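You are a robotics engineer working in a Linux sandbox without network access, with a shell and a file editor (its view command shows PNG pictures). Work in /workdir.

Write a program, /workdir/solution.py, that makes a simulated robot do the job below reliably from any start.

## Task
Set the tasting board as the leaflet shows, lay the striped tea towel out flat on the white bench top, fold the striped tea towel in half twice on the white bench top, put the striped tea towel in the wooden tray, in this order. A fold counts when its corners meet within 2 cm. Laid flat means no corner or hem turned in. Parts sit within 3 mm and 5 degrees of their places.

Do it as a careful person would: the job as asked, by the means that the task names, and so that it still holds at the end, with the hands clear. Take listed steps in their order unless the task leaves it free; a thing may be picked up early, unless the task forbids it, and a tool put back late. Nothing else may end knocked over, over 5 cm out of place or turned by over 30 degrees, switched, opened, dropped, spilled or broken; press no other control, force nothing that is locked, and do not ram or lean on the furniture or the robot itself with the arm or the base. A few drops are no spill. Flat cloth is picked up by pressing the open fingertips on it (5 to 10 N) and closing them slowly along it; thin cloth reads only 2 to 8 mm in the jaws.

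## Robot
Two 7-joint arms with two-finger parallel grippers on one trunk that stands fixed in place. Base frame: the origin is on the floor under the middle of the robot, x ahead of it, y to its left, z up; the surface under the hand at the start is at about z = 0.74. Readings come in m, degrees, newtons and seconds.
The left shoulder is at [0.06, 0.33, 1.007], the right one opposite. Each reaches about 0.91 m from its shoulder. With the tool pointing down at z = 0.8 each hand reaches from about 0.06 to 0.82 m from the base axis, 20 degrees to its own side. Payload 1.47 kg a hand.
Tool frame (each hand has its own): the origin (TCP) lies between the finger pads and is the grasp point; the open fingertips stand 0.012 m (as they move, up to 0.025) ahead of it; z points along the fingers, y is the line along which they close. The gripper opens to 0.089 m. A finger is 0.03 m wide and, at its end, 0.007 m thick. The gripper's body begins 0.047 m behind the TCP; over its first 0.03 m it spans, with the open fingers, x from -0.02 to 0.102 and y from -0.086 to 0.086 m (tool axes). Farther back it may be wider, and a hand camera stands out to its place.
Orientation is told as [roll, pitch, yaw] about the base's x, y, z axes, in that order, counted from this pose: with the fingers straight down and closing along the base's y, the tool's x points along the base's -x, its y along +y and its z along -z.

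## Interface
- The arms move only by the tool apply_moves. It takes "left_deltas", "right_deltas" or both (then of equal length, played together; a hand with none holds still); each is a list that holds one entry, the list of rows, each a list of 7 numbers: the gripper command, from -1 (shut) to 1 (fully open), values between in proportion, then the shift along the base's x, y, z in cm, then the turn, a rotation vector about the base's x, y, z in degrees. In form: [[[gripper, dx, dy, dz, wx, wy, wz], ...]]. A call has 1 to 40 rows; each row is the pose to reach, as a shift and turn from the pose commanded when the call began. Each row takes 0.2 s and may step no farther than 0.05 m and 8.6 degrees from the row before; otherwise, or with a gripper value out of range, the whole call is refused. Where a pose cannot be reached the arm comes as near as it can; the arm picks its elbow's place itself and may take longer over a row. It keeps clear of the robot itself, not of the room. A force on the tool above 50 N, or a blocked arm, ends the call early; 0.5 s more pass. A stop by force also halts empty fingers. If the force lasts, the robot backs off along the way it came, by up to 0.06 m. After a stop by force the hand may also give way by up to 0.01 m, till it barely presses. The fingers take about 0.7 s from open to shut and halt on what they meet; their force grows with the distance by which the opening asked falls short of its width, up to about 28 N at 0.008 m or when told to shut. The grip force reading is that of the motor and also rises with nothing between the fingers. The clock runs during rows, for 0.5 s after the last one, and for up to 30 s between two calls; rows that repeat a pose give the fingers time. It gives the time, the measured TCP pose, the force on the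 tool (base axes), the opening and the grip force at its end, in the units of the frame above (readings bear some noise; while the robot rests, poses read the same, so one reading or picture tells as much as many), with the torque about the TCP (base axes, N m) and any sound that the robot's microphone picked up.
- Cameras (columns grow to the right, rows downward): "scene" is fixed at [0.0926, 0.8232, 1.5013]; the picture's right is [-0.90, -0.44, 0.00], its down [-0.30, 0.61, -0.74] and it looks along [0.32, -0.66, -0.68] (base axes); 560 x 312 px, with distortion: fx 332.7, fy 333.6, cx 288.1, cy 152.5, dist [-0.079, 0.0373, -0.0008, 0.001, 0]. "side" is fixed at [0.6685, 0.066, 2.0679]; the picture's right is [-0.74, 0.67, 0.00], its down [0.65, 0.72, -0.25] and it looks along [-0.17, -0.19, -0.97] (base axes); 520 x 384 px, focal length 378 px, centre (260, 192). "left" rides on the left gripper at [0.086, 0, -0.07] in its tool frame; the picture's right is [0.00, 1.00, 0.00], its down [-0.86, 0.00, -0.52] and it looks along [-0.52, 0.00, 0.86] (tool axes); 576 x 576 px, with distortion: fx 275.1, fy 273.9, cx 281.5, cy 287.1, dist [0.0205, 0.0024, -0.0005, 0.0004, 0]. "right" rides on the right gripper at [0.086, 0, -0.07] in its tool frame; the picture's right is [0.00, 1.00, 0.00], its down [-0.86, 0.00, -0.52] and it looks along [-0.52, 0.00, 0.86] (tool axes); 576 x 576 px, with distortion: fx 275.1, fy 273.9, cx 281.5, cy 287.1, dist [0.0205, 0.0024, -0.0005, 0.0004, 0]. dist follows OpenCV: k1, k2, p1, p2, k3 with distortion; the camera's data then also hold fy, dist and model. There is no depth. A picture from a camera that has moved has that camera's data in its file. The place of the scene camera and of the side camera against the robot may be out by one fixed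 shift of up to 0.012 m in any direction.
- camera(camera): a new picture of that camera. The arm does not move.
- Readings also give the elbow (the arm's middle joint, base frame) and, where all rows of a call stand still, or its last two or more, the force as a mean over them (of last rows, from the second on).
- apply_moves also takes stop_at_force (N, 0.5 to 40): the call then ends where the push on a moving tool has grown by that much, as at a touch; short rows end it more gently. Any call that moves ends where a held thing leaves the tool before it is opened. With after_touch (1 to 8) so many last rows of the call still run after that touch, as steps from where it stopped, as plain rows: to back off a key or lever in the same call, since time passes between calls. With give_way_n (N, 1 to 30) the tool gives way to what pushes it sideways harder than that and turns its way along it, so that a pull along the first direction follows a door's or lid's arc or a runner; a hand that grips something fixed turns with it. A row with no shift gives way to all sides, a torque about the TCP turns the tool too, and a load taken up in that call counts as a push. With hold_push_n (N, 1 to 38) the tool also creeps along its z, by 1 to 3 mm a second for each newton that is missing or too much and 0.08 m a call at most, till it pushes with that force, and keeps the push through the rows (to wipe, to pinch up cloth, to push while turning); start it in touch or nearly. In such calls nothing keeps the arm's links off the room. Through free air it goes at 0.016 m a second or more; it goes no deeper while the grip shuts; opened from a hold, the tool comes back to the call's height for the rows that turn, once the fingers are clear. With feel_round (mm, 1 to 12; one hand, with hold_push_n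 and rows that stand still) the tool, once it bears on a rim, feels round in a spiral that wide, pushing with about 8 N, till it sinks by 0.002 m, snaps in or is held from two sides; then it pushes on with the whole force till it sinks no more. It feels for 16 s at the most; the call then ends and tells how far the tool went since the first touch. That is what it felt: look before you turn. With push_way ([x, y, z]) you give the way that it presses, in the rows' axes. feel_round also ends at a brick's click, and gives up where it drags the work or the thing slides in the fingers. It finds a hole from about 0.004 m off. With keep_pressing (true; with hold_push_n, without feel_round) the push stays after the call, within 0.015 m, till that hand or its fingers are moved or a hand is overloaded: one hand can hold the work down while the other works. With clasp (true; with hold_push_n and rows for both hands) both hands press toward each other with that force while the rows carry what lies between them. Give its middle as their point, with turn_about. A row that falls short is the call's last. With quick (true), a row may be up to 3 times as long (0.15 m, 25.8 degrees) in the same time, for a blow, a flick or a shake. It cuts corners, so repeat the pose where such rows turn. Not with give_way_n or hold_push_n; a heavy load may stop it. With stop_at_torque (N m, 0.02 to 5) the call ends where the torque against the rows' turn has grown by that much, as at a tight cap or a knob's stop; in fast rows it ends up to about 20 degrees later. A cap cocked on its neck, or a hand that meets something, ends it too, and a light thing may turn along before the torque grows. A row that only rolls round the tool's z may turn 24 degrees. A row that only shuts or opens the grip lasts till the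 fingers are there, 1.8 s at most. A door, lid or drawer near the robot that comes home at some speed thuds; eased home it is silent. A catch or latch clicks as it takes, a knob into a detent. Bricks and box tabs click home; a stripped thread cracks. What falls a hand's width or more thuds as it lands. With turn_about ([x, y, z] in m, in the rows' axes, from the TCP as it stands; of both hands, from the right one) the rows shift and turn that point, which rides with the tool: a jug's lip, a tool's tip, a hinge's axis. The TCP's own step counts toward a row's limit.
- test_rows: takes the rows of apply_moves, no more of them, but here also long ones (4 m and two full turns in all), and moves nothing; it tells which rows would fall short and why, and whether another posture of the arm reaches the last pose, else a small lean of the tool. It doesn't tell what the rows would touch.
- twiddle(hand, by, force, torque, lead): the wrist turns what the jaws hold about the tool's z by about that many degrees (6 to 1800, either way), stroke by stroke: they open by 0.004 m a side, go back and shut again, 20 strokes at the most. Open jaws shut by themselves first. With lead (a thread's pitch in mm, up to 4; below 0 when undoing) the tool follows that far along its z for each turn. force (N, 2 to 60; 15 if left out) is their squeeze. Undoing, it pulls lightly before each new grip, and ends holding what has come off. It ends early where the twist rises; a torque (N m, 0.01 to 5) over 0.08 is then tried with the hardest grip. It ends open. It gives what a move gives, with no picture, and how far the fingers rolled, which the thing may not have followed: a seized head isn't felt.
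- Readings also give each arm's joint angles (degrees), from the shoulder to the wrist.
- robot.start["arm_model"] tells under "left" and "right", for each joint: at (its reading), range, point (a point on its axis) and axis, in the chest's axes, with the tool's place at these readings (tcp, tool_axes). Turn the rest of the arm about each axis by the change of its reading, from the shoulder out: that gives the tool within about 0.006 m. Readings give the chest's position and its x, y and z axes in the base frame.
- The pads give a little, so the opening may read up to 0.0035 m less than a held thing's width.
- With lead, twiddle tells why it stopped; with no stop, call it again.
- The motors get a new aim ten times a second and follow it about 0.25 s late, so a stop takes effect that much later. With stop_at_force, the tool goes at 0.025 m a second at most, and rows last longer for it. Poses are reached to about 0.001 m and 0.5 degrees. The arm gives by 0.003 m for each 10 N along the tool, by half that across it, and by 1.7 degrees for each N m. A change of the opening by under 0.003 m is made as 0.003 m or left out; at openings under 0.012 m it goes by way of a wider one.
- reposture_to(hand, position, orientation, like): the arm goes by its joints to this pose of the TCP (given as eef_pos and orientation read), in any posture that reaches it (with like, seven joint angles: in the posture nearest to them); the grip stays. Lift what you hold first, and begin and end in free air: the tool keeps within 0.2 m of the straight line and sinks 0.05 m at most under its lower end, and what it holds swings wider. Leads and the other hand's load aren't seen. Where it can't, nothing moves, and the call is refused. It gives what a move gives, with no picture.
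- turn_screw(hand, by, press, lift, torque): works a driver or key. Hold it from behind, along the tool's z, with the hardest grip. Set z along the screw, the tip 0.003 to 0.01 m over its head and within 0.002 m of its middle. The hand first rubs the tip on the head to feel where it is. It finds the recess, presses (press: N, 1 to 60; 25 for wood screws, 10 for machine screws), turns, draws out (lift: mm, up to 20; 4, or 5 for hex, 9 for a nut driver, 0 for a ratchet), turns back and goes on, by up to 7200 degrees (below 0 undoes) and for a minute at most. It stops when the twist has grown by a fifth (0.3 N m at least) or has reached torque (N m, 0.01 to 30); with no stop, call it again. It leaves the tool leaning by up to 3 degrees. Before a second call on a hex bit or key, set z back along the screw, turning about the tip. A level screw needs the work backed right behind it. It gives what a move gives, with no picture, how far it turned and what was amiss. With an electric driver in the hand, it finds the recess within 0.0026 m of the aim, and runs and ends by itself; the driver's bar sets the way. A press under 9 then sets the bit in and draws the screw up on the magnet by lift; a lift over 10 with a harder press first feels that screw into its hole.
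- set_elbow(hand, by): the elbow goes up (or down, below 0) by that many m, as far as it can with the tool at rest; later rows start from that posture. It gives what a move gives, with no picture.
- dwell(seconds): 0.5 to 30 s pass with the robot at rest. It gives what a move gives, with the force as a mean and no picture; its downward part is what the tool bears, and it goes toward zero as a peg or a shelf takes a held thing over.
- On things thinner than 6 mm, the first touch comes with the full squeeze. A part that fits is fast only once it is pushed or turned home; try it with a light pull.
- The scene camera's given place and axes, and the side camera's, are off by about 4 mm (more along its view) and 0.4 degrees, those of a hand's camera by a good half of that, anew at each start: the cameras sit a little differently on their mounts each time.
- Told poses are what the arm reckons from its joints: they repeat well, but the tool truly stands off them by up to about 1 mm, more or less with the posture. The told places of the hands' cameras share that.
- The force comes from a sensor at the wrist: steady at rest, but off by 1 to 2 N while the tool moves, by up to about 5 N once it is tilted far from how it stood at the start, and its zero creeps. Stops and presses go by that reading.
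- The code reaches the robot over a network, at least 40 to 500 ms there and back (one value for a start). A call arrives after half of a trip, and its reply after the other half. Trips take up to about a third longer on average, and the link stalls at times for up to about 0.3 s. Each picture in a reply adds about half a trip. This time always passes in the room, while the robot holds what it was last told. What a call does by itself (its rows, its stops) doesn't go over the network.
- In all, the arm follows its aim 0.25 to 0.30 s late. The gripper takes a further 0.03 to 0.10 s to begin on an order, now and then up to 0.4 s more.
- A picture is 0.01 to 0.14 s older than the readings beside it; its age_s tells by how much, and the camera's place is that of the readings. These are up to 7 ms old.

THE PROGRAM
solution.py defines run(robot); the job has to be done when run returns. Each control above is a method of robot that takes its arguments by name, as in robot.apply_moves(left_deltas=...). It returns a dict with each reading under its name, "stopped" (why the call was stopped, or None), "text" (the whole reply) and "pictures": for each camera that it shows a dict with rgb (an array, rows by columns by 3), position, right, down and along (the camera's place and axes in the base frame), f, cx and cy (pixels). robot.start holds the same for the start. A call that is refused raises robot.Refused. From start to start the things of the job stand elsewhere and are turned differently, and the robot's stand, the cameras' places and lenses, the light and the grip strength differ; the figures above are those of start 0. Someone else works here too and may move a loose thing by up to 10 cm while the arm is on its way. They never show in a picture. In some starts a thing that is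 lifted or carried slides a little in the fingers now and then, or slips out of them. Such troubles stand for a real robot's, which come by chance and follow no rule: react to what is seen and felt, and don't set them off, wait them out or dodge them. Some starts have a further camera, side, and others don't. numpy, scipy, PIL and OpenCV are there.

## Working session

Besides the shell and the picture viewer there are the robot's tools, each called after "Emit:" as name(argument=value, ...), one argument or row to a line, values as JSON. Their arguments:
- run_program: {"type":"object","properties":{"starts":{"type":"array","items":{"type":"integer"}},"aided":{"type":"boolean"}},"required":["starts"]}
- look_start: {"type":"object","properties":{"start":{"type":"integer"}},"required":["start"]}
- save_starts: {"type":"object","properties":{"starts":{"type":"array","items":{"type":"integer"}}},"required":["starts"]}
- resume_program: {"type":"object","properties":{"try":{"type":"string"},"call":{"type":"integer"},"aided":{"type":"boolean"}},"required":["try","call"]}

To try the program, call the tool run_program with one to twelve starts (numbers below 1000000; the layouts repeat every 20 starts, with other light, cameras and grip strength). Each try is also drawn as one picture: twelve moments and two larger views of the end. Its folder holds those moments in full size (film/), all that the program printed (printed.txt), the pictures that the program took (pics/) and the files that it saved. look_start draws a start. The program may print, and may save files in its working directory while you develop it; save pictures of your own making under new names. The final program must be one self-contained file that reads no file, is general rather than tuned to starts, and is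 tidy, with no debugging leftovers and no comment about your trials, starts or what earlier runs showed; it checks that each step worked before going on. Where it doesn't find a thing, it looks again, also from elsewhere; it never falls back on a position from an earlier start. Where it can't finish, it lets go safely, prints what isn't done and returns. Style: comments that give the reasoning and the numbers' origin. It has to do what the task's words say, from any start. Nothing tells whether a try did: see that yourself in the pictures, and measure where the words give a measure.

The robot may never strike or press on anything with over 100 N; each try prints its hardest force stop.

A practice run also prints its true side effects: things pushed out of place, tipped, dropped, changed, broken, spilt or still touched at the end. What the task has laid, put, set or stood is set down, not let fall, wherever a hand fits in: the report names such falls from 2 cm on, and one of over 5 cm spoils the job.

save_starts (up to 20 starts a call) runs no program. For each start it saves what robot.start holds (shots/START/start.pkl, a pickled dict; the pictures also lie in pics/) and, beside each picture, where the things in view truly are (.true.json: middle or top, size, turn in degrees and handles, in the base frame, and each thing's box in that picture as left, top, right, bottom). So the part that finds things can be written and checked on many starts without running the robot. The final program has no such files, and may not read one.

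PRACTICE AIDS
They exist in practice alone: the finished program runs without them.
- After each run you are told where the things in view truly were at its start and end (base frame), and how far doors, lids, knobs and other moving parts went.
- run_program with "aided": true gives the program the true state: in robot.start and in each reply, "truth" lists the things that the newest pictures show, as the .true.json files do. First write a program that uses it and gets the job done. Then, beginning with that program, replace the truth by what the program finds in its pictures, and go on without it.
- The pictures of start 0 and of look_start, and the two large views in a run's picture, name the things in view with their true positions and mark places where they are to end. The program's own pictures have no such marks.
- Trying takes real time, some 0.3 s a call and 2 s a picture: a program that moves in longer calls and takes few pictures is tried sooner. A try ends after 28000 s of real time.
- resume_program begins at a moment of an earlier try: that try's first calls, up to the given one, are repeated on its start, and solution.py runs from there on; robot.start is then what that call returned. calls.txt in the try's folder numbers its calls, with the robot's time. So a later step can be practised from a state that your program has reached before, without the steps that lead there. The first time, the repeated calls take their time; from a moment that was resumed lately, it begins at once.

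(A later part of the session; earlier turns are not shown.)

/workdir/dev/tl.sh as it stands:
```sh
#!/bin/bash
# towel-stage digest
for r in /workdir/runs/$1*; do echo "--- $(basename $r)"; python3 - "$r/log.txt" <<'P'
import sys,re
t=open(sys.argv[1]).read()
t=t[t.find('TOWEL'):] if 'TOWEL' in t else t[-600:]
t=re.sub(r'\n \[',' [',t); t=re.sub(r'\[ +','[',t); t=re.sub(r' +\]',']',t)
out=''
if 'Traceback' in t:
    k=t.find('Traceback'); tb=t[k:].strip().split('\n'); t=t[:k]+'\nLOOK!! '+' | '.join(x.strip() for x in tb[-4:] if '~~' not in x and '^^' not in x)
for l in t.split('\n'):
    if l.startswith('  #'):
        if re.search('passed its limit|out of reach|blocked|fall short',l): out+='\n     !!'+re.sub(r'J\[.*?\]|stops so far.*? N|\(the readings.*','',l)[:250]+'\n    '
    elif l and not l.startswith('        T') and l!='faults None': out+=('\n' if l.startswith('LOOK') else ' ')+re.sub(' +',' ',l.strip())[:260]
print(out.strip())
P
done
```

```bash
cd /workdir; cat src/60_cloth.py; cat src/70_towel.py
```

```text
# ---------------------------------------------------------------------------- holding cloth

TOUCH_Z = 0.7665      # the TCP's height with nearly shut fingertips on a layer of cloth
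HANG_Z = 1.18         # the towel's length hangs free from here
HOLDING = 0.0013      # empty jaws read less, a doubled layer 0.002 or more
PINCH_GAP = 0.048     # a narrower strip is too stiff to buckle up between the fingers
OTHER = {"left": "right", "right": "left"}
PARKED = {"left": Pose((0.33, 0.55), 1.02, 200), "right": Pose((0.36, -0.6), 1.02, 160)}
PARKED_JOINTS = [-40, -15, 0, 125, 0, 72, 0]   # the elbow straight above the line of the arm


class Slipped(Failed):
    """The cloth is not in every hand that should have it."""


class Line:
    """Two hands on a line, with their fingers closing across it.

    The heading points from the right hand to the left; flips: each hand's yaw against it.
    """

    def __init__(self, middle, heading, span, flips):
        self.middle, self.heading, self.span, self.flips = np.array(middle), heading, span, flips

    @classmethod
    def through(cls, poses, flips):
        left, right = poses["left"].xy, poses["right"].xy
        return cls((left + right) / 2, wrap(heading(left - right) - 90.0) + 90.0, dist(left, right), flips)

    def but(self, **changes):
        return Line(**{**vars(self), **changes})

    def holding(self, z):
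        """Shut hands, leaned as little as reach and the room between them call for."""
        way = direction(self.heading)
        for splay in range(0, 31, 5):
            poses = {}
            for hand, side in zip(HANDS, (1, -1)):
                xy = self.middle + side * self.span / 2 * way
                lean = splay * unit(0.7 * unit(xy - SHOULDER[hand]) - side * way)
                yaw = within_turn(hand, xy, self.heading + self.flips[hand])
                poses[hand] = in_reach(hand, Pose(xy, z, yaw, lean, 0.0))
            if room_between(*poses.values()) > 0.012:
                break
        return poses


def within_turn(hand, xy, yaw):
    """The nearest yaw that keeps the last joint (175 degrees each way) off its stops."""
    return np.clip(yaw, mid_yaw(hand, xy) - 162, mid_yaw(hand, xy) + 162)


class ClothHands:
    """Pinching, lifting and laying cloth."""

    def __init__(self, bench):
        self.bench, self.arms = bench, bench.arms

    @property
    def holders(self):
        return [h for h in HANDS if self.arms.pose[h].gap == 0.0 and self.arms.gap(h) >= HOLDING]

    def pinch_choices(self, hand, spot, yaws, gap=PINCH_GAP):
        """The poses that can pinch a spot, each with its cost; the best yaws come first.

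        The hand may pitch, but not roll: that would lift one finger off the cloth.
        """
        choices = []
        for rank, yaw in enumerate(yaws):
            for pitch in (0, 7, -7, 14, -14, 21, -21, 28, -28):
                pose = Pose(spot, TOUCH_Z + 0.0002 * abs(pitch), wind(hand, spot, yaw), pitch * direction(yaw), gap)
                if (pose.yaw == within_turn(hand, spot, pose.yaw) and spot[0] > self.bench.edge + 0.012
                        and NEAREST < stretch(hand, pose) < FARTHEST + 0.012
                        and self.bench.clearance(hand_points(pose)) > 0.003):
                    choices.append((abs(pitch) + 4 * rank, pose))
        return sorted(choices, key=lambda c: c[0])

    def plan(self, choices):
        """The cheapest poses that leave room between the hands; None if there are none."""
        both = [choices.get(h, [(0.0, self.arms.pose[h])])[:30] for h in HANDS]
        for _, left, right in sorted(((a + b, l, r) for a, l in both[0] for b, r in both[1]),
                                     key=lambda plan: plan[0]):
            if room_between(left, right) > 0.015:
                return {h: p for h, p in zip(HANDS, (left, right)) if h in choices}
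        return None

    def approach(self, poses):
        """Each hand turns to its yaw while it is still well apart from the other one."""
        goals = {**self.arms.pose, **poses}
        for hand in sorted(poses, reverse=True):
            away = 0.06 * unit(goals[hand].xy - goals[OTHER[hand]].xy)
            self.bench.travel({hand: poses[hand].but(xy=poses[hand].xy + away, z=0.9)})
        self.arms.move({h: [p.but(z=0.85), p.but(z=p.z + 0.012)] for h, p in poses.items()},
                       step=0.025, rest=1)

    def pinch(self, poses, push=7):
        """Presses the open fingertips on the cloth and shuts them slowly along it."""
        self.approach(poses)
        for _ in range(3):
            # The fingers are only told a row at a time if the rows differ in place, too.
            shares = (1, 1, 1, 1, 0.85, 0.7, 0.55, 0.4, 0.25, 0, 0, 0)
            self.arms.play({h: [self.arms.pose[h].but(gap=poses[h].gap * share,
                                                      xy=self.arms.pose[h].xy + (0.0002 * (k % 2) * (k > 3), 0))
                                for k, share in enumerate(shares)] for h in poses}, hold_push_n=push)
            log('pinched',*[self.arms.gap(h) for h in poses])
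            poses = {h: p.but(gap=p.gap + 0.008) for h, p in poses.items() if h not in self.holders}
            if not poses:
                return
            self.arms.move({h: p.but(z=p.z + 0.012, gap=0.0) for h, p in poses.items()})
            self.arms.grip({h: p.gap for h, p in poses.items()})
        raise Slipped("the cloth could not be pinched")

    def follow(self, stations, step=0.03, rest=0, **options):
        """Takes the holding hands through these poses; raises Slipped if one is empty then."""
        self.arms.move({h: [s[h] for s in stations] for h in stations[0]}, step, 7.0, rest, **options)
        if any(h not in self.holders for h in stations[0]):
            log('SLIPPED',*[self.arms.gap(h) for h in stations[0]])
            raise Slipped("the cloth slipped from the fingers")

    def raised(self, hands, by):
        return {h: in_reach(h, self.arms.pose[h].but(z=self.arms.pose[h].z + by)) for h in hands}

    def release(self, hands, gap=0.045):
        self.arms.grip({h: gap for h in hands})
        self.arms.move(self.raised(hands, 0.04), step=0.02)

    def sliding_pose(self, hand, spots, shift):
        """Fingertips on the first of these spots from which they can go on freely; or None."""
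        for xy in spots:
            ends = [in_reach(hand, Pose(at, TOUCH_Z, mid_yaw(hand, xy), gap=0.03)) for at in (xy, xy + shift)]
            pose = max(ends, key=lambda p: np.linalg.norm(p.lean))
            lowest = hand_points(pose)[:, 2].min()
            pose = pose.but(xy=xy - 0.02 * pose.axes[:2, 2], z=pose.z + BENCH_Z - lowest - 0.004)
            if all(self.bench.clearance(hand_points(pose) + (*(t * shift), 0.0)) > 0.008 for t in (0, 0.5, 1)):
                return pose
        return None

    def slide(self, poses, shift):
        """Presses the fingertips on flat cloth and draws it along the bench."""
        self.approach(poses)
        self.arms.play({h: [self.arms.pose[h].but(xy=self.arms.pose[h].xy + t * shift)
                            for t in (0, 0, 0, *np.linspace(0, 1, 10), 1)] for h in poses}, hold_push_n=PAR['spush'])
        self.arms.move(self.raised(poses, 0.04), step=0.02)

    def park(self, hand):
        """Takes an empty hand out of the other one's way and view."""
        pose = self.arms.pose[hand]
        if dist(pose.xy, PARKED[hand].xy) > 0.01:
            away = 0.07 * unit(pose.xy - self.arms.pose[OTHER[hand]].xy)
            self.bench.travel({hand: pose.but(xy=pose.xy + away, z=max(pose.z, 0.92))})
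            self.bench.travel({hand: PARKED[hand]})
        if self.arms.elbow_is_out(hand):
            self.arms.repose(hand, PARKED_JOINTS)


# ---------------------------------------------------------------------------- laying the towel out

# A pinch raises a pleat. Along the short hem it lets the towel hang as a plane sheet; any other
# pleat runs on down the towel as a fold. Such a sound grip is this far from the hem and from
# the long edge, so that both fingertips bear fully on the cloth.
FROM_HEM, FROM_SIDE = 0.028, 0.019

# flip: the hand's yaw against the hands' line at which the cloth is not twisted.
Grip = namedtuple("Grip", "flip sound")


class TowelSpreader:
    def __init__(self, bench):
        self.bench, self.arms, self.hands = bench, bench.arms, ClothHands(bench)
        # The towel has room only with its length along x, in the lane between tray and board.
        # Places on the bench count from the lane's near right corner.
        self.origin = np.array([bench.edge + 0.018, bench.tray.corners[:, 1].max()])
        width = bench.board.corners[:, 1].min() - self.origin[1]
        self.middle = min(width / 2, 0.185)
        self.lane = self.origin + (TOWEL_LENGTH / 2, self.middle)
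        self.grips = {}   # of the hands that hold, in the order of taking hold

    def see(self, hand, middle, z=1.14, yaw=180):
        if self.arms.elbow_is_out(hand):
            self.hands.park(hand)
        pic = self.bench.look_at(hand, middle - 0.03 * direction(yaw), z, yaw)
        return TowelView(Plan(pic, BENCH_Z + 0.002, middle, 0.4))

    def look(self):
        """The whole towel from above, wherever it is."""
        self.bench.rise(HANDS)
        self.hands.park("left")
        middle, z, view = self.lane, 1.14, None
        for aside in ((-0.1, 0.25), (0.0, -0.3), (-0.15, 0.0), (0.0, 0.0)):
            seen = self.see("right", middle, z)
            view = seen if seen.found else view
            if seen.found and seen.whole:
                break
            middle, z = seen.centre if seen.found else self.lane + aside, 1.17
        if view is None:
            raise Failed("the towel was not found")
        dlook(self,view)
        return view

    def spread_out(self):
        """Lays the towel flat, and gives the view that shows it so."""
        for _ in range(PAR.get('rounds',12)):
            view = self.look()
            faults = self.faults(view)
            log('faults',faults)
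            if faults is not None and faults.max() < PAR.get('flat',0.009):
                return view
            try:
                if faults is None or not self.lay_again(view, faults):
                    self.unfurl(view)
            except Failed as e:
                log('EXC',e)
            self.put_down()
        raise Failed("the towel does not lie flat")

    def faults(self, view):
        """How far the near corners, the far ones and the hems are drawn in; None if it isn't spread."""
        shape = view.rectangle()
        if view.area < 0.8 * TOWEL_LENGTH * TOWEL_WIDTH or abs(shape.axes[1, 0]) < 0.85:
            return None
        short = np.maximum((TOWEL_WIDTH, TOWEL_LENGTH) - shape.size, 0.0)
        corners = shape.corners
        hems = view.gap_to(np.linspace(corners, np.roll(corners, 1, 0), 9)[1:-1].reshape(-1, 2))
        corners = view.gap_to(corners[np.argsort(corners[:, 0])])
        return np.array([corners[:2].max(), corners[2:].max(), hems.max(), *short])

    def lay_again(self, view, faults):
        """Takes the near hem of a spread towel and lays it anew. False if it is out of reach."""
        shape = view.rectangle()
        side = shape.axes[1] * np.sign(shape.axes[1, 0])
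        corners = sorted(sorted(shape.corners, key=lambda c: c[0])[:2], key=lambda c: -c[1])
        choices = {}
        for hand, corner, hem in zip(HANDS, corners, (-left_of(side), left_of(side))):
            # A corner that is turned in is taken where the cloth now ends.
            tip = view.outline[np.argmin((view.outline - corner) @ (side + hem))]
            corner = corner if dist(tip, corner) < 0.006 else tip
            choices[hand] = self.hands.pinch_choices(hand, corner + FROM_HEM * side + FROM_SIDE * hem,
                                                     [heading(side) + 90.0])
        poses = self.hands.plan(choices)
        if poses:
            self.hands.pinch(poses)
            self.lay_out(self.lift(Line.through(poses, dict.fromkeys(HANDS, 0.0))))
        return bool(poses)

    def unfurl(self, view):
        """Goes hand over hand from corner to corner, till the hands have a short hem.

        What hangs lowest from any spot is a corner, and from a corner it is the opposite one.
        Held by that diagonal and laid down, the towel shows its other two corners.
        """
        self.take_first(view)
        for _ in range(5):
            if len(self.grips) == 1 and not self.trail(*self.grips):
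                return
            line = self.draw_taut()
            if line.span > 0.39:
                self.lay_diagonal(line)
            elif 0.22 < line.span < 0.29 and all(g.sound for g in self.grips.values()):
                return self.lay_out(line)
            else:
                older, newer = self.grips
                worse = newer if self.grips[older].sound and not self.grips[newer].sound else older
                self.hands.follow([line.but(middle=self.lane, span=min(line.span, 0.2)).holding(HANG_Z + 0.03)], 0.04)
                self.let_go(worse)
                self.hands.park(worse)

    def let_go(self, hand):
        self.hands.release([hand])
        del self.grips[hand]

    def take(self, hand, tip, toward, depth=0.022):
        """Pinches a tip, with the pleat pointing toward where the other hand is to hold.

        False if the hand cannot get at it.
        """
        spot = tip.xy + depth * tip.inward
        if tip.is_open:
            spot, toward = tip.xy + FROM_HEM * tip.side + FROM_SIDE * tip.hem, tip.hem
        along = heading(toward if hand == "right" else -toward)
        turns = (0, 10, -10) if tip.is_open else (0, 20, -20, 40, -40)
        yaws = [along + turn + flip for turn in turns for flip in (0, 180)]
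        poses = self.hands.plan({hand: self.hands.pinch_choices(hand, spot, yaws)})
        if poses:
            log('take',hand[0],round(100*tip.match),'yaw',round(poses[hand].yaw)); dwhich(self,tip.xy)
            self.hands.pinch(poses)
            self.grips[hand] = Grip(180.0 * (abs(wrap(poses[hand].yaw - along)) > 90), tip.is_open)
        return bool(poses)

    def take_first(self, view):
        """Takes the likeliest corner, with the left hand if it reaches: that one is to keep it."""
        self.grips = {}
        tips = sorted(view.tips(), key=lambda t: -t.match - 1.5 * dist(t.xy, view.centre))
        for tip in tips + [Tip(view.centre, direction(0), 0.0)]:
            for hand in HANDS:
                self.hands.park(OTHER[hand]) if hand == "right" or dist(self.arms.pose["right"].xy, tip.xy) < 0.3 else None
                # Of a heap, the fingers should get no more than the outermost fold.
                if self.take(hand, tip, tip.inward, depth=0.012):
                    return
        raise Failed("the hands cannot get at the towel")

    def trail(self, hand):
        """Hangs the towel from this hand and draws it out; True once the other hand has its end."""
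        # The longest free stretch of the bench runs from behind the tray to before the board.
        start, end = self.origin + {"left": [(0.25, 0.12), (0.0, 0.48)], "right": [(0.09, 0.29), (0.41, -0.04)]}[hand]
        flip, other = self.grips[hand].flip, OTHER[hand]
        # The end falls open or shut by how it hangs. The left hand needs it open, so for it
        # the towel is turned and trailed again.
        for yaw in (125.0 + flip, 215.0, 305.0 - flip)[:3 if other == "left" else 1]:
            pose = self.arms.pose[hand]
            stations = [{hand: in_reach(hand, pose.but(z=max(pose.z, 0.95)))}]
            for t, z in ((0.0, 1.27), (0.12, 1.21), (0.85, 0.9), (1.0, 0.83)):
                xy = start + t * (end - start)
                stations.append({hand: in_reach(hand, Pose(xy, z, within_turn(hand, xy, yaw), gap=0.0))})
            self.hands.park(other)
            self.hands.follow(stations[:2], step=0.04, rest=4)
            self.hands.follow(stations[2:], step=0.04)
            view = self.see(other, start + 0.2 * (end - start))
            log('trail',hand[0],yaw,flip); dlook(self,view)
            tips = [t for t in view.tips() if dist(t.xy, end) > 0.14] if view.found else []
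            tips.sort(key=lambda t: -dist(t.xy, end) - 0.08 * t.match)
            if not tips or tips[0].is_open or dist(tips[0].xy, end) < 0.3:
                break
        return any(self.take(other, tip, end - tip.xy) for tip in tips[:3])

    def lift(self, line):
        """Lifts the towel with both hands till it hangs free over the lane. Gives their line."""
        held = line.but(middle=self.origin + (0.1, self.middle), heading=90.0, span=max(line.span, 0.18))
        halfway = line.but(middle=(line.middle + held.middle) / 2, heading=(line.heading + 90.0) / 2)
        self.hands.follow([self.hands.raised(HANDS, 0.04)], step=0.02)
        self.hands.follow([halfway.holding(1.03), held.holding(HANG_Z)], step=0.035, rest=2)
        return held

    def draw_taut(self):
        """Lifts the towel and parts the hands till they feel it pull. Gives their line."""
        flips = {h: g.flip for h, g in self.grips.items()}
        line = Line.through(self.arms.pose, flips)
        line = self.lift(line.but(span=line.span - 0.01))
        self.hands.follow([line.but(span=0.49).holding(HANG_Z)], step=0.003, stop_at_force=2.5)
        log('span',Line.through(self.arms.pose,flips).span,*[h[0]+str(int(g.flip))+'us'[int(g.sound)] for h,g in self.grips.items()])
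        return line.but(span=Line.through(self.arms.pose, flips).span - 0.003)

    def lay(self, line, y, track):
        """Lays the hanging towel down. track: the hands' x in the lane and height over the bench."""
        stations = [line.but(middle=self.origin + (x, y)).holding(TOUCH_Z + up) for x, up in track]
        self.hands.follow(stations[:1], step=0.03, rest=4)
        self.hands.follow(stations[1:])

    def lay_diagonal(self, line):
        """Lays down the two triangles, 0.235 deep, that hang from a diagonal; takes a tip of one."""
        # The right hand stops above the tray's rim, so that the left tip stays clear of the board.
        self.lay(line, 0.19, [(0.29, 0.26), (0.21, 0.2), (0.02, 0.04)])
        self.let_go("right")
        view = self.see("right", self.origin + (0.2, 0.17))
        dlook(self,view)
        held = self.arms.pose["left"].xy
        if self.grips["left"].sound and view.found:
            for tip in view.tips():
                tip.is_open = tip.match > 0.6 and 0.23 < dist(tip.xy, held) < 0.31 and tip.hem @ unit(held - tip.xy) > 0.9
                if tip.is_open and self.take("right", tip, tip.hem):
                    return
        self.arms.move({"left": in_reach("left", self.arms.pose["left"].but(z=TOUCH_Z + 0.01, xy=held + (0.02, 0)))})
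        self.let_go("left")
        self.take_first(self.look())

    def lay_out(self, line):
        """Lays the towel down from a short hem, the free hem first and at the far end.

        Let go on the bench, the held hem would stay pleated. So it is let go beyond the
        bench's edge, where it falls straight, and the towel is then drawn back on.
        """
        self.lay(line, self.middle, [(0.43, 0.385), (0.32, 0.325), (0.03, 0.04), (PAR['xend'], PAR['hend'])])
        self.hands.release(HANDS)
        self.draw_on(self.look())

    def draw_on(self, view):
        """Draws the towel by its far hem till all of it lies on the bench."""
        shape = view.rectangle()
        far = sorted(sorted(shape.corners, key=lambda c: -c[0])[:2], key=lambda c: -c[1])
        shift = np.array([self.origin[0] + TOWEL_LENGTH + 0.002 - np.mean(far, 0)[0], 0.0])
        insets = np.arange(0.045, 0.2, 0.015)
        poses = {h: self.hands.sliding_pose(h, corner + np.outer(insets, unit(shape.xy - corner)), shift)
                 for h, corner in zip(HANDS, far)}
        if PAR['slide']=='one' or not all(poses.values()) or room_between(*poses.values()) < 0.015:
            poses = {"right": self.hands.sliding_pose("right", np.mean(far, 0) - np.outer(insets - 0.02, (1, 0)), shift)}
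        log('slide',shift[0],len(poses))
        if all(poses.values()):
            self.hands.slide(poses, shift)

    def put_down(self):
        """Lowers what the hands still hold over the lane and lets go."""
        holders = self.hands.holders
        if len(holders) == 2:
            self.arms.grip({holders.pop(): 0.045})
        for hand in holders:
            self.bench.rise([OTHER[hand]])
            self.hands.park(OTHER[hand])
            pose = self.arms.pose[hand]
            xy = np.clip(pose.xy, self.lane - (0.1, 0.05), self.lane + (0.1, 0.05))
            self.arms.move({hand: [in_reach(hand, Pose(xy, z, within_turn(hand, xy, pose.yaw), gap=0.0))
                                   for z in (max(pose.z, 0.87), 0.79)]}, step=0.03)
            self.hands.release([hand])
```

```bash
cd /workdir; cat src/80_fold.py dev/draw.py dev/f2.py dev/dbg.py; for s in 8 17; do dev/tl.sh 031_start$s | cut -c1-500; done
```

```text
# ---------------------------------------------------------------------------- folding the towel

class TowelFolder:
    def __init__(self, spreader):
        self.spreader, self.bench = spreader, spreader.bench
        self.arms, self.hands = spreader.arms, spreader.hands

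    def measure_flat(self, middle):
        """The flat towel's corners, from three sides; that also tells the right camera's mount."""
        self.arms.mount["right"] = np.zeros(6)
        views = []
        for yaw, z in ((90, 1.13), (180, 1.08), (270, 1.13)):
            view = self.spreader.see("right", middle, z, yaw)
            corners = view.rectangle().corners
            views.append((view.plan.pic, np.array(sorted(corners, key=lambda c: heading(c - middle)))))
            log('view',view.whole,view.rectangle().size)
        self.arms.mount["right"], corners = fit_mount(views, BENCH_Z + 0.002)
        log('mount',self.arms.mount['right']); dcorners(self,corners)
        return corners

    def pinch_line(self, line, gap):
        way = direction(line.heading)
        spots = dict(zip(HANDS, (line.middle + line.span / 2 * way, line.middle - line.span / 2 * way)))
        poses = self.hands.plan({h: self.hands.pinch_choices(h, xy, [line.heading + line.flips[h]], gap)
                                 for h, xy in spots.items()})
        if not poses:
            raise Failed("the towel's middle is out of reach")
        self.hands.pinch(poses)
        if PAR['unjam']:
            for hand in HANDS: self.unjam(hand)

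    def unjam(self, hand):
        for side in (-1, 1):
            if self.arms.gap(hand) > 0.008:
                p = self.arms.pose[hand]; y = p.axes[:2, 1] * side
                self.arms.play({hand: [p.but(gap=g, lean=p.lean + a * y, z=p.z + dz) for g, a, dz in
                    ((0.022,0,0),(0.022,6,0.001),(0.022,12,0.002),(0,12,0.002),(0,6,0.002),(0,0,0.002))]})
                log('UNJAM',hand,self.arms.gap(hand))

    def lay_folded(self, holding, end, way, length, drag, floor=BENCH_Z):
        """Lays down what hangs by its fold, drawing it this way till the hands are at the end."""
        low = TOUCH_Z + floor - BENCH_Z + PAR['low']
        track = ((length + drag + 0.03, length), (length + drag - 0.03, length - 0.045), (0.035, 0.03), (0.0, 0.0))
        stations = [holding(end - back * way, low + up) for back, up in track]
        self.hands.follow(stations[:1], step=0.025, rest=4); dhang(self)
        self.hands.follow(stations[1:], step=0.02); dhang(self)
        self.hands.release(list(stations[0]), PAR['open'])

    def fold_first(self, corners):
        """Pinches both long edges at their middles and lifts: the halves fall together."""
        near_right, far_right, far_left, near_left = corners
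        left, right = (near_left + far_left) / 2, (near_right + far_right) / 2
        line = Line((left + right) / 2, heading(left - right), dist(left, right) - 2 * FROM_SIDE, dict.fromkeys(HANDS, 0.0))
        PAR['unjam']=False
        self.pinch_line(line, PAR['gap1'])
        self.hands.follow([line.holding(0.82), line.holding(0.985)], step=0.025, rest=1)
        line = line.but(heading=150.0 if PAR['two'] else 90.0)
        way = direction(line.heading + 90.0)
        centre = self.spreader.origin + ((0.18, 0.2) if PAR['two'] else (0.15, 0.2))
        self.lay_folded(lambda xy, z: line.but(middle=xy).holding(z), centre + 0.085 * way, way, 0.197, 0.0 if PAR['two'] else 0.04)

    def fold_second(self, shape):
        along = shape.axes[0] * np.sign(shape.axes[0, 0])
        across = left_of(along)
        middle = shape.xy + PAR['off2'] * across
        if PAR['two']:
            line = Line(middle, heading(along), shape.size[0] - 2 * FROM_SIDE, {"left": 180.0, "right": 0.0})
            PAR['unjam']=True
            self.pinch_line(line, PAR['gap2'])
            self.hands.follow([line.holding(0.82), line.holding(0.935)], step=0.02, rest=1)
            way = direction(0)
            self.lay_folded(lambda xy, z: line.but(middle=xy, heading=90.0).holding(z), self.spreader.origin + (0.25, 0.16), way, 0.147, 0.03)
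            return way
        poses = self.hands.plan({"right": self.hands.pinch_choices("right", middle, [heading(along) + 180.0], PAR['gap2'])})
        self.hands.pinch(poses); self.unjam("right")
        pose = poses["right"].but(gap=0.0)
        self.hands.follow([{"right": pose.but(z=0.935)}], step=0.02, rest=1)
        self.lay_folded(lambda xy, z: {"right": pose.but(xy=xy, z=z)}, shape.xy - 0.085 * across, -across, 0.147, 0.03)
        return -across

    def carry(self, shape, way):
        """Takes the folded towel by its spine, which lies this way, and lays it in the tray."""
        out = shape.axes[0] * np.sign(shape.axes[0] @ way)
        spine = shape.xy + shape.size[0] / 2 * out
        gap, inside = PAR['gap3'], PAR['inside']
        yaw = heading(out) + 90.0
        poses = self.hands.plan({"right": self.hands.pinch_choices("right", spine + (gap / 2 - inside) * out, [yaw + 180.0, yaw], gap)})
        self.hands.approach({h: p.but(z=p.z + 0.004) for h, p in poses.items()})
        p = self.arms.pose["right"]
        shares = (1, 1, 1, 1, 0.85, 0.7, 0.55, 0.4, 0.25, 0, 0, 0)
        self.arms.play({"right": [p.but(gap=gap * s, xy=p.xy - PAR['sweep'] * (1 - s) * gap / 2 * out + (0.0002 * (k % 2) * (k > 3), 0)) for k, s in enumerate(shares)]}, hold_push_n=PAR['push3'])
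        log('pinched',self.arms.gap('right')); snap(self.arms,'spine')
        pose = self.arms.pose["right"].but(lean=(0, 0))
        self.hands.follow([{"right": pose.but(xy=pose.xy - 0.05 * out, z=0.86)}, {"right": pose.but(xy=pose.xy - 0.07 * out, z=0.935)}], step=0.02, rest=1); dhang(self)
        tray = self.bench.tray
        across = tray.axes[0] * -np.sign(tray.axes[0, 1])
        end = tray.xy + 0.062 * across
        yaw = wind("right", end, pose.yaw + heading(across) - heading(out))
        if abs(yaw - mid_yaw("right", end)) > 120:
            across = -across; end = tray.xy + 0.062 * across; yaw = wind("right", end, yaw + 180)
        self.lay_folded(lambda xy, z: {"right": Pose(xy, z, yaw, gap=0.0)}, end, across, 0.14, 0.0, TRAY_FLOOR_Z + 0.003)
def draw_view(V,tips=(),C=None,extra=(),txt=''):
    P=V.plan; o=np.clip(P.colour*190,0,255).astype(np.uint8)[...,::-1].copy(); o[~P.seen]//=2
    o=np.ascontiguousarray(o[::-1,::-1]); H,W=o.shape[:2]
    px=lambda q:(int(W-1-(q[1]-P.low[1])/P.cell),int(H-1-(q[0]-P.low[0])/P.cell))
    for t in tips:
        cv2.line(o,px(t.xy),px(t.xy+0.015*t.inward),(0,255,0),2); cv2.putText(o,f'{100*t.match:.0f}',px(t.xy-0.022*t.inward+[-.006,.012]),0,0.6,(0,110,0) if not t.is_open else (200,0,200),2)
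    if C is not None:
        for k,c in enumerate(C): cv2.circle(o,px(c),4,(0,0,255),-1); cv2.putText(o,str(k),px(c),0,0.7,(0,0,255),2)
    for q in extra: cv2.circle(o,px(q),10,(255,255,255),2)
    o=o[130:-130,70:-70].copy(); cv2.putText(o,txt,(3,o.shape[0]-8),0,0.8,(0,0,255),2)
    return o
def tw(W):
    t=truth({'truth':W.arms.robot.truth},'striped tea towel'); return t[0] if t else None
def tsum(W):
    t=tw(W)
    if not t: return ''
    C=np.array(t['own_corners']); S=[dist(C[i,:2],C[j,:2]) for i,j in ((0,1),(2,3),(1,2),(3,0),(0,2),(1,3))]
    return f"open {t['lies_open']} top {t['top_z']} d{[int(round(1e3*x)) for x in S]} z{[int(round(1e3*z-740)) for z in C[:,2]]}".replace(', ',' ')
_K=[0]
def dlook(W,V):
    if not V.found: return log("LOOK nothing")
    _K[0]+=1; t=tw(W)
    cv2.imwrite(f'o{_K[0]:02d}.jpg',draw_view(V,V.tips() if V.found and V.area<0.1 else (),t and t['own_corners'],txt=str(t and t['lies_open'])))
    log('LOOK',_K[0],'call',W.arms.robot.n,tsum(W),'area',V.area,'' if V.whole else 'NOT WHOLE')
def dwhich(W,*spots):
    t=tw(W)
    if t:
        C=np.array(t['own_corners'])[:,:2]
        log('   is',*[f'c{np.argmin(np.linalg.norm(C-s,axis=1))}@{1e3*np.linalg.norm(C-s,axis=1).min():.0f}' for s in spots])
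def dcorners(W,corners):
    t=tw(W)
    if t:
        C=np.array(t['own_corners'])[:,:2]
        log('   corner errors',*[tuple(int(round(1e3*v)) for v in c-C[np.argmin(np.linalg.norm(C-c,axis=1))]) for c in corners])
def dhang(W):
    t=tw(W)
    if t:
        C=np.array(t['own_corners']); m=C.mean(0)
        log('   corners',np.round(m,3),*[str(tuple(int(round(1e3*v)) for v in c-m)).replace(' ','') for c in C])
def save_bench(B):
    _pickle.dump((B.tray.__dict__,B.board.__dict__,B.edge,[b.__dict__ for b in B.leaflet],[(p.kind.name,p.xy,p.foot_z) for p in B.parts],B.arms.mount),open('bench.pkl','wb'))
def load_bench(B,data):
    import base64
    tray,board,B.edge,leaf,parts,B.arms.mount=_pickle.loads(base64.b64decode(data))
    blk=lambda d:Block(d['xy'],d['top'],d['size'],d['yaw'],d['radius'])
    B.tray,B.board,B.leaflet=blk(tray),blk(board),[blk(d) for d in leaf]
    B.parts=[Part({k.name:k for k in (CUP,LID,BOWL)}[n],xy,z) for n,xy,z in parts]
PAR={}
def snap(A,name,hs=('right',)):
    for h in hs:
        p=A.picture(h); cv2.imwrite(f'z{name}{h[0]}.jpg',p['rgb'][200:480,130:440,::-1])
def report(W,v,name):
    t=tw(W); C=np.array(t['own_corners']) if t else np.zeros((4,3))
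    D=lambda i,j:int(round(1e3*dist(C[i],C[j])))
    log('RES',name,'pairs',D(0,3),D(1,2),'all',max(D(i,j) for i in range(4) for j in range(4)),'fit',np.round(1e3*v.rectangle().size),'box',np.round(1e3*Block.round_outline(v.outline,0).size)); dhang(W)
def run(robot):
    S=Spy(robot); A=Arms(S); B=Bench(A)
    rng=np.random.default_rng(int(1e4*(A.pose['left'].xy.sum()+A.pose['right'].z))+1); ch=lambda *a:a[rng.integers(len(a))]
    PAR.update(rounds=3,flat=0.011,slide=ch('one','two','two'),spush=4,xend=-0.035,hend=0.02,two=ch(0,1),gap1=0.05,gap2=0.058,off2=ch(0.0058,-0.0058),low=0.007,open=0.035,gap3=0.06,inside=ch(0.03,0.04),sweep=ch(1,1,0),push3=6)
    log('PAR',*[f'{k}={v}' for k,v in PAR.items()])
    try:
        B.survey(); BoardSetter(B).run(); save_bench(B)
        W=TowelSpreader(B); log('TOWEL call',S.n,'origin',W.origin,*[f'{k}={PAR[k]}' for k in ('slide','two','off2','inside','sweep')])
        F=TowelFolder(W)
        v=W.spread_out()
        F.fold_first(F.measure_flat(v.centre))
        v=W.look(); report(W,v,'f1')
        way=F.fold_second(v.rectangle())
        v=W.look(); report(W,v,'f2')
        F.carry(v.rectangle(),way)
        v=W.see('right',B.tray.xy,1.05); dlook(W,v); report(W,v,'tray')
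    except Exception as e:
        import traceback; log(traceback.format_exc())

# ---------------- development only ----------------
import time as _time, pickle as _pickle
_T0=_time.time(); _LOG=[]; _N=[0]
def log(*a):
    with open('log.txt','a') as f: f.write(' '.join(np.array2string(x,precision=4,suppress_small=True) if isinstance(x,np.ndarray) else (f'{x:.4g}' if isinstance(x,float) else str(x)) for x in a)+'\n')
def truth(r,name): return [t for t in (r.get('truth') or []) if t['name']==name]
class Spy:
    def __init__(s,robot):
        s.r=robot; s.start=robot.start; s.Refused=robot.Refused; s.n=0; s.truth=robot.start.get('truth')
        if 'left_eef_pos' not in s.start: s.start={**s.start,**s.dwell(seconds=0.5)}
    def __getattr__(s,name):
        f=getattr(s.r,name)
        def g(**kw):
            r=f(**kw); s.n+=1
            if r.get('truth'): s.truth=r['truth']
            if name=='camera':
                c=kw['camera']; p=r['pictures'][c]
                _pickle.dump({'pic':{k:v for k,v in p.items() if k!='rgb'},'truth':r.get('truth'),'r':{k:v for k,v in r.items() if k not in('pictures','truth','text')}},open(f'c{s.n:03d}_{c}.pkl','wb'))
                log(f'  #{s.n} camera {c}')
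            elif name=='test_rows':
                if 'fall short' in r['text']: log(f'  #{s.n} test',r['text'][:260])
            else:
                hs=[h for h in HANDS if h+'_deltas' in kw] or ([kw['hand']] if 'hand' in kw else [])
                extra=[l for l in r['text'].split('\n') if not l.startswith(('clock','left_','right_','chest','left joints','right joints'))]
                o={k:v for k,v in kw.items() if 'deltas' not in k}
                t=truth(r,'striped tea towel')
                log(f"  #{s.n} {r['clock']:.1f}s/{_time.time()-_T0:.0f} {name[:5]}",o or '',*[f"{h[0]} n{len(kw.get(h+'_deltas',[[]])[0])} {r[h+'_eef_pos']} {r[h+'_orientation']} F{r.get(h+'_mean force') or r[h+'_force']} g{r[h+'_finger_gap']}/{r[h+'_gripper_force']} J{[int(j) for j in r[h+'_joint angles']]}" for h in hs],*[e[:230] for e in extra], ('\n        T '+str(t[0]['own_corners'])+' '+str(t[0]['lies_open'])+' '+str(t[0]['top_z'])) if t and globals().get('LOGT') else '')
            return r
        return g
TN={'brewing cup':'brewing cup','lid':'china lid','bowl':'tasting bowl'}
def near(A,kind,xy):
    T=[t for t in A.robot.truth or [] if t['name']==TN[kind.name]]
    if T:
        t=min(T,key=lambda t:dist(t['centre'][:2],xy)); log('      true',np.array(t['centre'][:2])-xy,'foot',t['foot_top_z'][0],'tilt',t['tilt'])
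def tlog(S):
    for t in S.truth or []:
        if t['name'] in('tasting board','brewing cup','china lid','tasting bowl'): log('   true',t['name'],t['centre'],t.get('yaw'),t.get('tilt'),t.get('foot_top_z'))
--- 031_start8
TOWEL call 84 origin [0.3157 -0.3572] slide=one two=1 off2=-0.0058 inside=0.03 sweep=1
LOOK 1 call 89 open 0.21 top 0.809 d[88 111 171 111 205 127] z[1 1 2 1] area 0.02131 take l 50 yaw 210 is c0@40 pinched 0.0052 trail l 125 0
LOOK 2 call 99 open 0.34 top 0.843 d[134 216 227 151 360 28] z[51 10 4 1] area 0.04126 NOT WHOLE take r 65 yaw 122 is c2@12 pinched 0.0043 span 0.4246 l0u r0u
LOOK 3 call 112 open 0.45 top 0.819 d[141 261 366 279 403 162] z[26 4 3 2] area 0.05142
LOOK 4 call 121 open 0.45 top 0.791 d[108 262 367 251 394 162] z[1 3 2 2] area 0.0486 take l 95 yaw 41 is c3@1 pinched 0.0032 trail l 125 0
LOOK 5 call 130 open 0.27 top 0.82 d[68 246 98 306 72 343] z[13 2 11 52] area 0.02858 take r 61 yaw 124 is c1@2 pinched 0.0041 span 0.3469 l0s r0u trail l 125 0
LOOK 6 call 145 open 0.34 top 0.819 d[26 225 136 333 142 340] z[8 1 25 50] area 0.03639 take r 60 yaw 140 is c0@53 pinched 0.0035 span 0.3986 l0s r0u
LOOK 7 call 158 open 0.41 top 0.795 d[131 198 238 262 187 376] z[-125 1 1 26] area 0.04284 EXC the towel was not found
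LOOK!! view = self.look() | File "solution.py", line 1335, in look | raise Failed("the towel was not found") | <run_path>.Failed: the towel was not found
--- 031_start17
TOWEL call 103 origin [0.3122 -0.306] slide=one two=1 off2=0.0058 inside=0.04 sweep=0
LOOK 1 call 112 open 0.25 top 0.794 d[82 130 166 83 206 94] z[1 1 13 17] area 0.02546 take l 65 yaw 6 is c2@40 pinched 0.005 trail l 125 0
LOOK 2 call 121 open 0.31 top 0.826 d[80 69 262 264 331 198] z[1 1 76 1] area 0.03569 take r 91 yaw 245 is c1@74 pinched 0.0026 span 0.3495 l0u r0s trail r 125 0
LOOK 3 call 136 open 0.27 top 0.824 d[49 55 237 247 194 289] z[61 1 1 7] area 0.02955 NOT WHOLE take l 84 yaw 54 is c3@2 pinched 0.0119 span 0.3327 r0s l0s trail l 125 0
LOOK 4 call 151 open 0.35 top 0.824 d[140 239 138 248 117 362] z[1 1 7 60] area 0.04047 take r 82 yaw 48 is c1@43 pinched 0.0073 span 0.353 l0s r0s trail r 125 0
LOOK 5 call 166 open 0.28 top 0.822 d[146 115 330 245 186 368] z[9 1 6 9] area 0.03354 trail r 215 0
LOOK 6 call 172 open 0.35 top 0.822 d[110 35 257 160 169 258] z[13 19 1 1] area 0.04434 NOT WHOLE take l 84 yaw 34 is c2@92 pinched 0.0069 span 0.2411 r0s l0s EXC the towel was not found
LOOK!! view = self.look() | File "solution.py", line 1335, in look | raise Failed("the towel was not found") | <run_path>.Failed: the towel was not found
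```

```bash
cd /workdir; for s in 3 4 9 14; do dev/tl.sh 031_start$s | cut -c1-900; done
```

```text
--- 031_start3
TOWEL call 93 origin [0.2672 -0.4027] slide=two two=0 off2=0.0058 inside=0.03 sweep=1
LOOK 1 call 102 open 0.23 top 0.795 d[76 124 167 93 202 106] z[1 1 1 4] area 0.02273 take l 65 yaw 124 is c3@27 pinched 0.0081 trail l 125 0
LOOK 2 call 111 open 0.3 top 0.825 d[138 48 288 253 206 334] z[1 2 2 50] area 0.03367 take r 66 yaw 114 is c1@5 pinched 0 pinched 0.002 span 0.3914 l0u r0u trail r 125 0
LOOK 3 call 129 open 0.4 top 0.827 d[244 122 334 223 177 435] z[1 87 1 2] area 0.04403 take l 84 yaw 182 is c3@2 pinched 0.0032 span 0.4527 r0u l0s
LOOK 4 call 142 open 0.49 top 0.796 d[196 258 283 303 94 385] z[1 9 8 27] area 0.05455 take r 88 yaw 137 is c2@3 pinched 0.0032 span 0.2598 l0s r0s
LOOK 5 call 158 open 0.85 top 0.746 d[296 289 334 332 443 444] z[1 1 -61 -65] area 0.09046 slide 0.09115 2
LOOK 6 call 168 open 1.0 top 0.746 d[295 291 395 398 489 497] z[1 1 3 1] area 0.1109 faults [0.0041 0.003 0.0037 0.0092 0.006] view True [0.2846 0.3897] view True [0.2846 0.3889] view True [0.2845 0.3897] mount [0.0011 0.0032 -0.0005 -0.0013 0.0008 -0.0002] corner errors (-2, 4) (-6, 5) (-2, -4) (5, -1) pinched 0.0023 0.0023 corners [0.604 -0.205 0.76] (2,149,0) (3,-146,1) (-8,-144,1) (1,143,0) corners [0.511 -0.204 0.742] (4,148,0) (1,-149,2) (-6,-147,-1) (0,147,-1)
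LOOK 7 call 188 open 0.5 top 0.754 d[297 294 7 4 295 296] z[2 4 1 1] area 0.057 RES f1 pairs 4 8 all 297 fit [197. 289.] box [201. 293.] corners [0.511 -0.204 0.742] (4,148,0) (1,-149,2) (-6,-147,-1) (0,147,-1) pinched 0.0113 UNJAM right 0.0113 UNJAM right 0.0099 corners [0.469 -0.138 0.744] (-1,70,6) (7,23,-1) (-47,-164,-3) (42,72,-2) corners [0.465 -0.185 0.749] (24,12,9) (-1,22,7) (-49,-148,-7) (27,113,-8)
LOOK 8 call 201 open 0.27 top 0.792 d[28 272 181 96 182 91] z[4 8 1 2] area 0.02945 RES f2 pairs 96 181 all 272 fit [151. 217.] box [160. 257.] corners [0.468 -0.185 0.744] (25,16,0) (-2,24,4) (-45,-152,-3) (21,112,-2) pinched 0.0032 corners [0.454 -0.182 0.785] (-8,55,107) (11,-18,-19) (-33,-152,-44) (30,114,-43) corners [0.43 -0.311 0.778] (75,-87,100) (-38,-80,-37) (-10,-23,-37) (-26,189,-25) corners [0.446 -0.401 0.748] (61,-168,-2) (-40,-21,-2) (-17,41,-7) (-4,148,10)
LOOK 9 call 213 open 0.33 top 0.794 d[186 110 66 334 230 174] z[6 6 1 19] area 0.03725 RES tray pairs 334 66 all 334 fit [129. 311.] box [168. 347.] corners [0.444 -0.402 0.748] (62,-175,-2) (-39,-19,-2) (-15,42,-7) (-7,152,11)
--- 031_start4
TOWEL call 124 origin [0.2156 -0.4583] slide=one two=0 off2=0.0058 inside=0.04 sweep=0
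LOOK 1 call 132 open 0.24 top 0.803 d[73 144 164 121 213 132] z[1 1 1 1] area 0.02457 take l 93 yaw 165 is c3@2 pinched 0.0032 trail l 125 0
LOOK 2 call 141 open 0.38 top 0.819 d[168 143 277 231 144 394] z[1 4 1 47] area 0.04379 take r 42 yaw 115 is c1@2 pinched 0.0029 span 0.4269 l0s r0u
LOOK 3 call 154 open 0.49 top 0.796 d[224 260 273 316 73 392] z[1 10 1 24] area 0.05739 take r 84 yaw 128 is c2@2 pinched 0.0032 span 0.2643 l0s r0s
LOOK 4 call 169 open 0.88 top 0.75 d[285 294 313 324 435 426] z[1 10 -9 -3] area 0.09894 slide 0.1106 1
LOOK 5 call 176 open 0.99 top 0.75 d[284 291 387 395 489 482] z[1 10 1 1] area 0.1106 faults [0.0014 0.0079 0.0029 0.0103 0.0053] view True [0.2829 0.3896] view True [0.2835 0.3897] view True [0.2838 0.3894] mount [0.0021 0.0015 0.0011 -0.0003 -0.001 -0.0004] corner errors (1, 0) (3, -9) (-2, -9) (4, -8) pinched 0.0029 0.0029 corners [0.551 -0.254 0.764] (12,140,0) (10,-136,6) (-16,-147,-3) (-8,142,-1) corners [0.458 -0.253 0.744] (4,145,-2) (-5,-141,8) (0,-151,-3) (1,146,-3)
LOOK 6 call 196 open 0.5 top 0.755 d[285 297 12 3 296 286] z[2 12 1 1] area 0.05626 RES f1 pairs 3 16 all 297 fit [196. 287.] box [203. 291.] corners [0.458 -0.253 0.744] (4,145,-2) (-5,-140,8) (0,-151,-3) (1,146,-3) pinched 0.0036 corners [0.416 -0.128 0.752] (-19,25,11) (18,-13,7) (4,-8,-10) (-2,-4,-9) corners [0.446 -0.217 0.747] (-18,-2,6) (3,-15,-6) (11,7,-1) (4,9,1)
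LOOK 7 call 207 open 0.26 top 0.769 d[29 8 23 42 45 25] z[15 1 6 8] area 0.02812 RES f2 pairs 42 24 all 46 fit [149. 189.] box [155. 199.] corners [0.444 -0.222 0.748] (-24,-15,7) (5,-11,-7) (13,11,-2) (6,14,0) pinched 0.0023 corners [0.418 -0.26 0.756] (-47,17,20) (18,-39,8) (19,9,-15) (12,13,-13) corners [0.416 -0.37 0.747] (11,-65,12) (43,-86,-2) (-22,76,-6) (-31,76,-4) corners [0.404 -0.432 0.748] (41,-66,14) (70,-53,-2) (-49,63,-7) (-60,56,-4)
LOOK 8 call 219 open 0.33 top 0.793 d[31 13 166 159 158 170] z[21 6 1 4] area 0.03714 RES tray pairs 160 166 all 170 fit [172. 230.] box [191. 255.] corners [0.405 -0.432 0.748] (41,-66,13) (69,-53,-2) (-50,63,-7) (-61,56,-4)
--- 031_start9
TOWEL call 85 origin [0.3673 -0.3545] slide=two two=0 off2=-0.0058 inside=0.03 sweep=0
LOOK 1 call 93 open 0.22 top 0.793 d[80 125 144 107 183 134] z[1 1 1 1] area 0.0216 take l 72 yaw 6 is c2@17 pinched 0.0032 trail l 125 0
LOOK 2 call 102 open 0.22 top 0.838 d[37 40 239 179 207 213] z[1 1 43 1] area 0.02404 NOT WHOLE take r 43 yaw 120 is c1@3 pinched 0.0036 span 0.36 l0u r0u trail r 125 0
LOOK 3 call 118 open 0.43 top 0.833 d[84 122 280 321 208 383] z[1 85 1 1] area 0.05033 take l 89 yaw 203 is c3@27 pinched 0.0076 span 0.3722 r0u l0s trail l 125 0
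LOOK 4 call 133 open 0.34 top 0.818 d[87 84 220 304 221 303] z[14 1 1 47] area 0.03674 take r 61 yaw 134 is c0@6 pinched 0.0036 span 0.3813 l0s r0u trail l 125 0
LOOK 5 call 148 open 0.31 top 0.832 d[57 101 176 332 232 276] z[9 1 5 7] area 0.03266 NOT WHOLE take r 45 yaw 117 is c0@8 pinched 0.0056 span 0.3787 l0s r0u trail l 125 0
LOOK 6 call 163 open 0.33 top 0.832 d[96 142 175 360 221 299] z[4 1 33 1] area 0.03688 NOT WHOLE take r 77 yaw 190 is c0@6 pinched 0.0024 span 0.3482 l0s r0s
LOOK 7 call 180 open 0.17 top 0.799 d[43 105 47 98 53 134] z[1 9 1 1] area 0.01707 take l 62 yaw 272 is c0@50 pinched 0.0016 trail l 125 0
LOOK 8 call 189 open 0.25 top 0.832 d[69 140 16 105 57 157] z[1 1 12 12] area 0.02846 NOT WHOLE take r 80 yaw 134 is c3@13 pinched 0.0028 span 0.2992 l0u r0s trail r 125 0
LOOK 9 call 204 open 0.37 top 0.84 d[171 155 198 200 48 343] z[1 5 10 61] area 0.04435 trail r 215 0
LOOK 10 call 210 open 0.32 top 0.839 d[154 119 252 219 101 371] z[1 1 1 65] area 0.03421 trail r 305 0
LOOK 11 call 216 open 0.27 top 0.841 d[125 51 270 197 149 320] z[19 7 9 65] area 0.0271 take l 86 yaw 179 is c1@4 pinched 0.0032 span 0.3858 r0s l0s trail l 125 0
LOOK 12 call 231 open 0.51 top 0.822 d[257 171 251 170 71 418] z[8 59 1 15] area 0.05669 NOT WHOLE take r 51 yaw 123 is c3@10 pinched 0.0032 span 0.4528 l0s r0u
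LOOK 13 call 244 open 0.5 top 0.795 d[240 221 308 342 139 390] z[1 27 1 12] area 0.05407 take r 87 yaw 141 is c0@3 pinched 0.0028 span 0.2514 l0s r0s
LOOK 14 call 260 open 0.85 top 0.751 d[289 276 336 327 448 423] z[-64 -62 1 1] area 0.08983 slide 0.09009 2
LOOK 15 call 270 open 1.0 top 0.751 d[291 276 396 382 491 472] z[3 1 1 1] area 0.1098 faults [0.0026 0.008 0.003 0.01 0.008] view True [0.2836 0.3896] view True [0.2843 0.3875] view True [0.284 0.3897] mount [-0.0012 0.0026 -0.0013 -0.003 -0.0007 0.0005] corner errors (1, 5) (11, -11) (-2, -1) (3, 0) pinched 0.0024 0.004 corners [0.718 -0.154 0.77] (-25,-146,-10) (13,138,2) (32,136,4) (-21,-129,4) corners [0.608 -0.154 0.743] (0,-153,-2) (2,144,1) (6,144,2) (-9,-134,0)
LOOK 16 call 290 open 0.51 top 0.752 d[296 278 3 21 297 277] z[1 3 5 3] area 0.05592 RES f1 pairs 22 4 all 297 fit [194. 289.] box [199. 294.] corners [0.608 -0.154 0.743] (1,-153,-2) (3,143,0) (6,144,2) (-9,-134,0) pinched 0.0112 UNJAM right 0.0108 UNJAM right 0.0108 corners [0.546 -0.071 0.751] (-68,-169,-10) (42,52,-3) (-1,76,-10) (27,42,22) corners [0.53 -0.128 0.762] (-63,-129,-21) (60,94,-15) (-19,37,25) (24,-1,11)
LOOK 17 call 303 open 0.26 top 0.794 d[255 58 95 156 176 100] z[1 7 44 33] area 0.0283 RES f2 pairs 159 102 all 255 fit [149. 204.] box [179. 208.] corners [0.53 -0.126 0.761] (-63,-131,-20) (60,92,-14) (-20,40,23) (22,0,12) pinched 0.0028 corners [0.502 -0.102 0.758] (-58,34,29) (27,54,-4) (41,-15,-8) (-10,-74,-17) corners [0.491 -0.346 0.748] (-12,-56,12) (-58,3,-5) (13,50,-1) (57,3,-8) corners [0.489 -0.387 0.757] (0,-18,-11) (-80,-9,-4) (16,14,4) (63,12,10)
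LOOK 18 call 315 open 0.3 top 0.785 d[81 49 97 70 36 144] z[6 12 20 26] area 0.03285 RES tray pairs 73 97 all 145 fit [164. 226.] box [180. 241.] corners [0.488 -0.387 0.756] (1,-18,-10) (-79,-8,-4) (15,15,4) (64,12,10)
--- 031_start14
TOWEL call 83 origin [0.3175 -0.3551] slide=two two=0 off2=-0.0058 inside=0.03 sweep=0
LOOK 1 call 92 open 0.23 top 0.806 d[77 116 198 164 240 162] z[1 1 2 1] area 0.0238 take l 83 yaw 129 is c3@3 pinched 0.0028 trail l 125 0
LOOK 2 call 101 open 0.36 top 0.82 d[196 136 272 217 82 407] z[1 5 1 50] area 0.04281 take r 40 yaw 115 is c1@5 pinched 0.0073 span 0.446 l0s r0u
LOOK 3 call 114 open 0.53 top 0.797 d[263 251 322 316 83 433] z[1 23 5 30] area 0.06129 take r 91 yaw 130 is c2@5 pinched 0 pinched 0.0028 span 0.2646 l0s r0s
LOOK 4 call 132 open 0.84 top 0.746 d[295 290 307 336 421 448] z[1 1 -85 -64] area 0.09052 slide 0.1044 2
LOOK 5 call 142 open 1.0 top 0.746 d[295 296 395 396 493 494] z[1 1 1 1] area 0.1141 faults [0.0011 0.0021 0.0031 0.004 0.0014] view True [0.2904 0.3944] view True [0.2909 0.3947] view True [0.2902 0.3939] mount [0.0004 0.0012 0.0022 -0.0005 0.001 -0.0003] corner errors (1, 3) (-1, 3) (-1, -2) (2, -3) pinched 0.0025 0.0028 corners [0.648 -0.157 0.76] (14,144,0) (6,-144,1) (2,-145,1) (-21,145,0) corners [0.562 -0.155 0.742] (3,148,0) (1,-148,2) (-3,-149,0) (-1,149,-1)
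LOOK 6 call 162 open 0.5 top 0.754 d[296 298 4 4 297 297] z[2 4 2 1] area 0.05757 RES f1 pairs 4 5 all 298 fit [198. 291.] box [202. 296.] corners [0.562 -0.155 0.742] (3,148,0) (1,-148,2) (-3,-149,0) (-1,149,-1) pinched 0.0076 corners [0.518 -0.093 0.751] (24,63,-7) (-14,-4,21) (-12,-130,-7) (4,71,-8) corners [0.52 -0.12 0.753] (34,16,14) (-22,4,4) (-7,-120,-9) (-3,98,-10)
LOOK 7 call 173 open 0.26 top 0.789 d[59 216 128 85 146 91] z[21 13 3 3] area 0.02844 RES f2 pairs 86 128 all 216 fit [166. 185.] box [190. 197.] corners [0.521 -0.116 0.75] (34,19,11) (-24,6,3) (-8,-121,-7) (-3,95,-7) pinched 0 SLIPPED 0
LOOK!! File "solution.py", line 1257, in follow | raise Slipped("the cloth slipped from the fingers") | <run_path>.Slipped: the cloth slipped from the fingers
```

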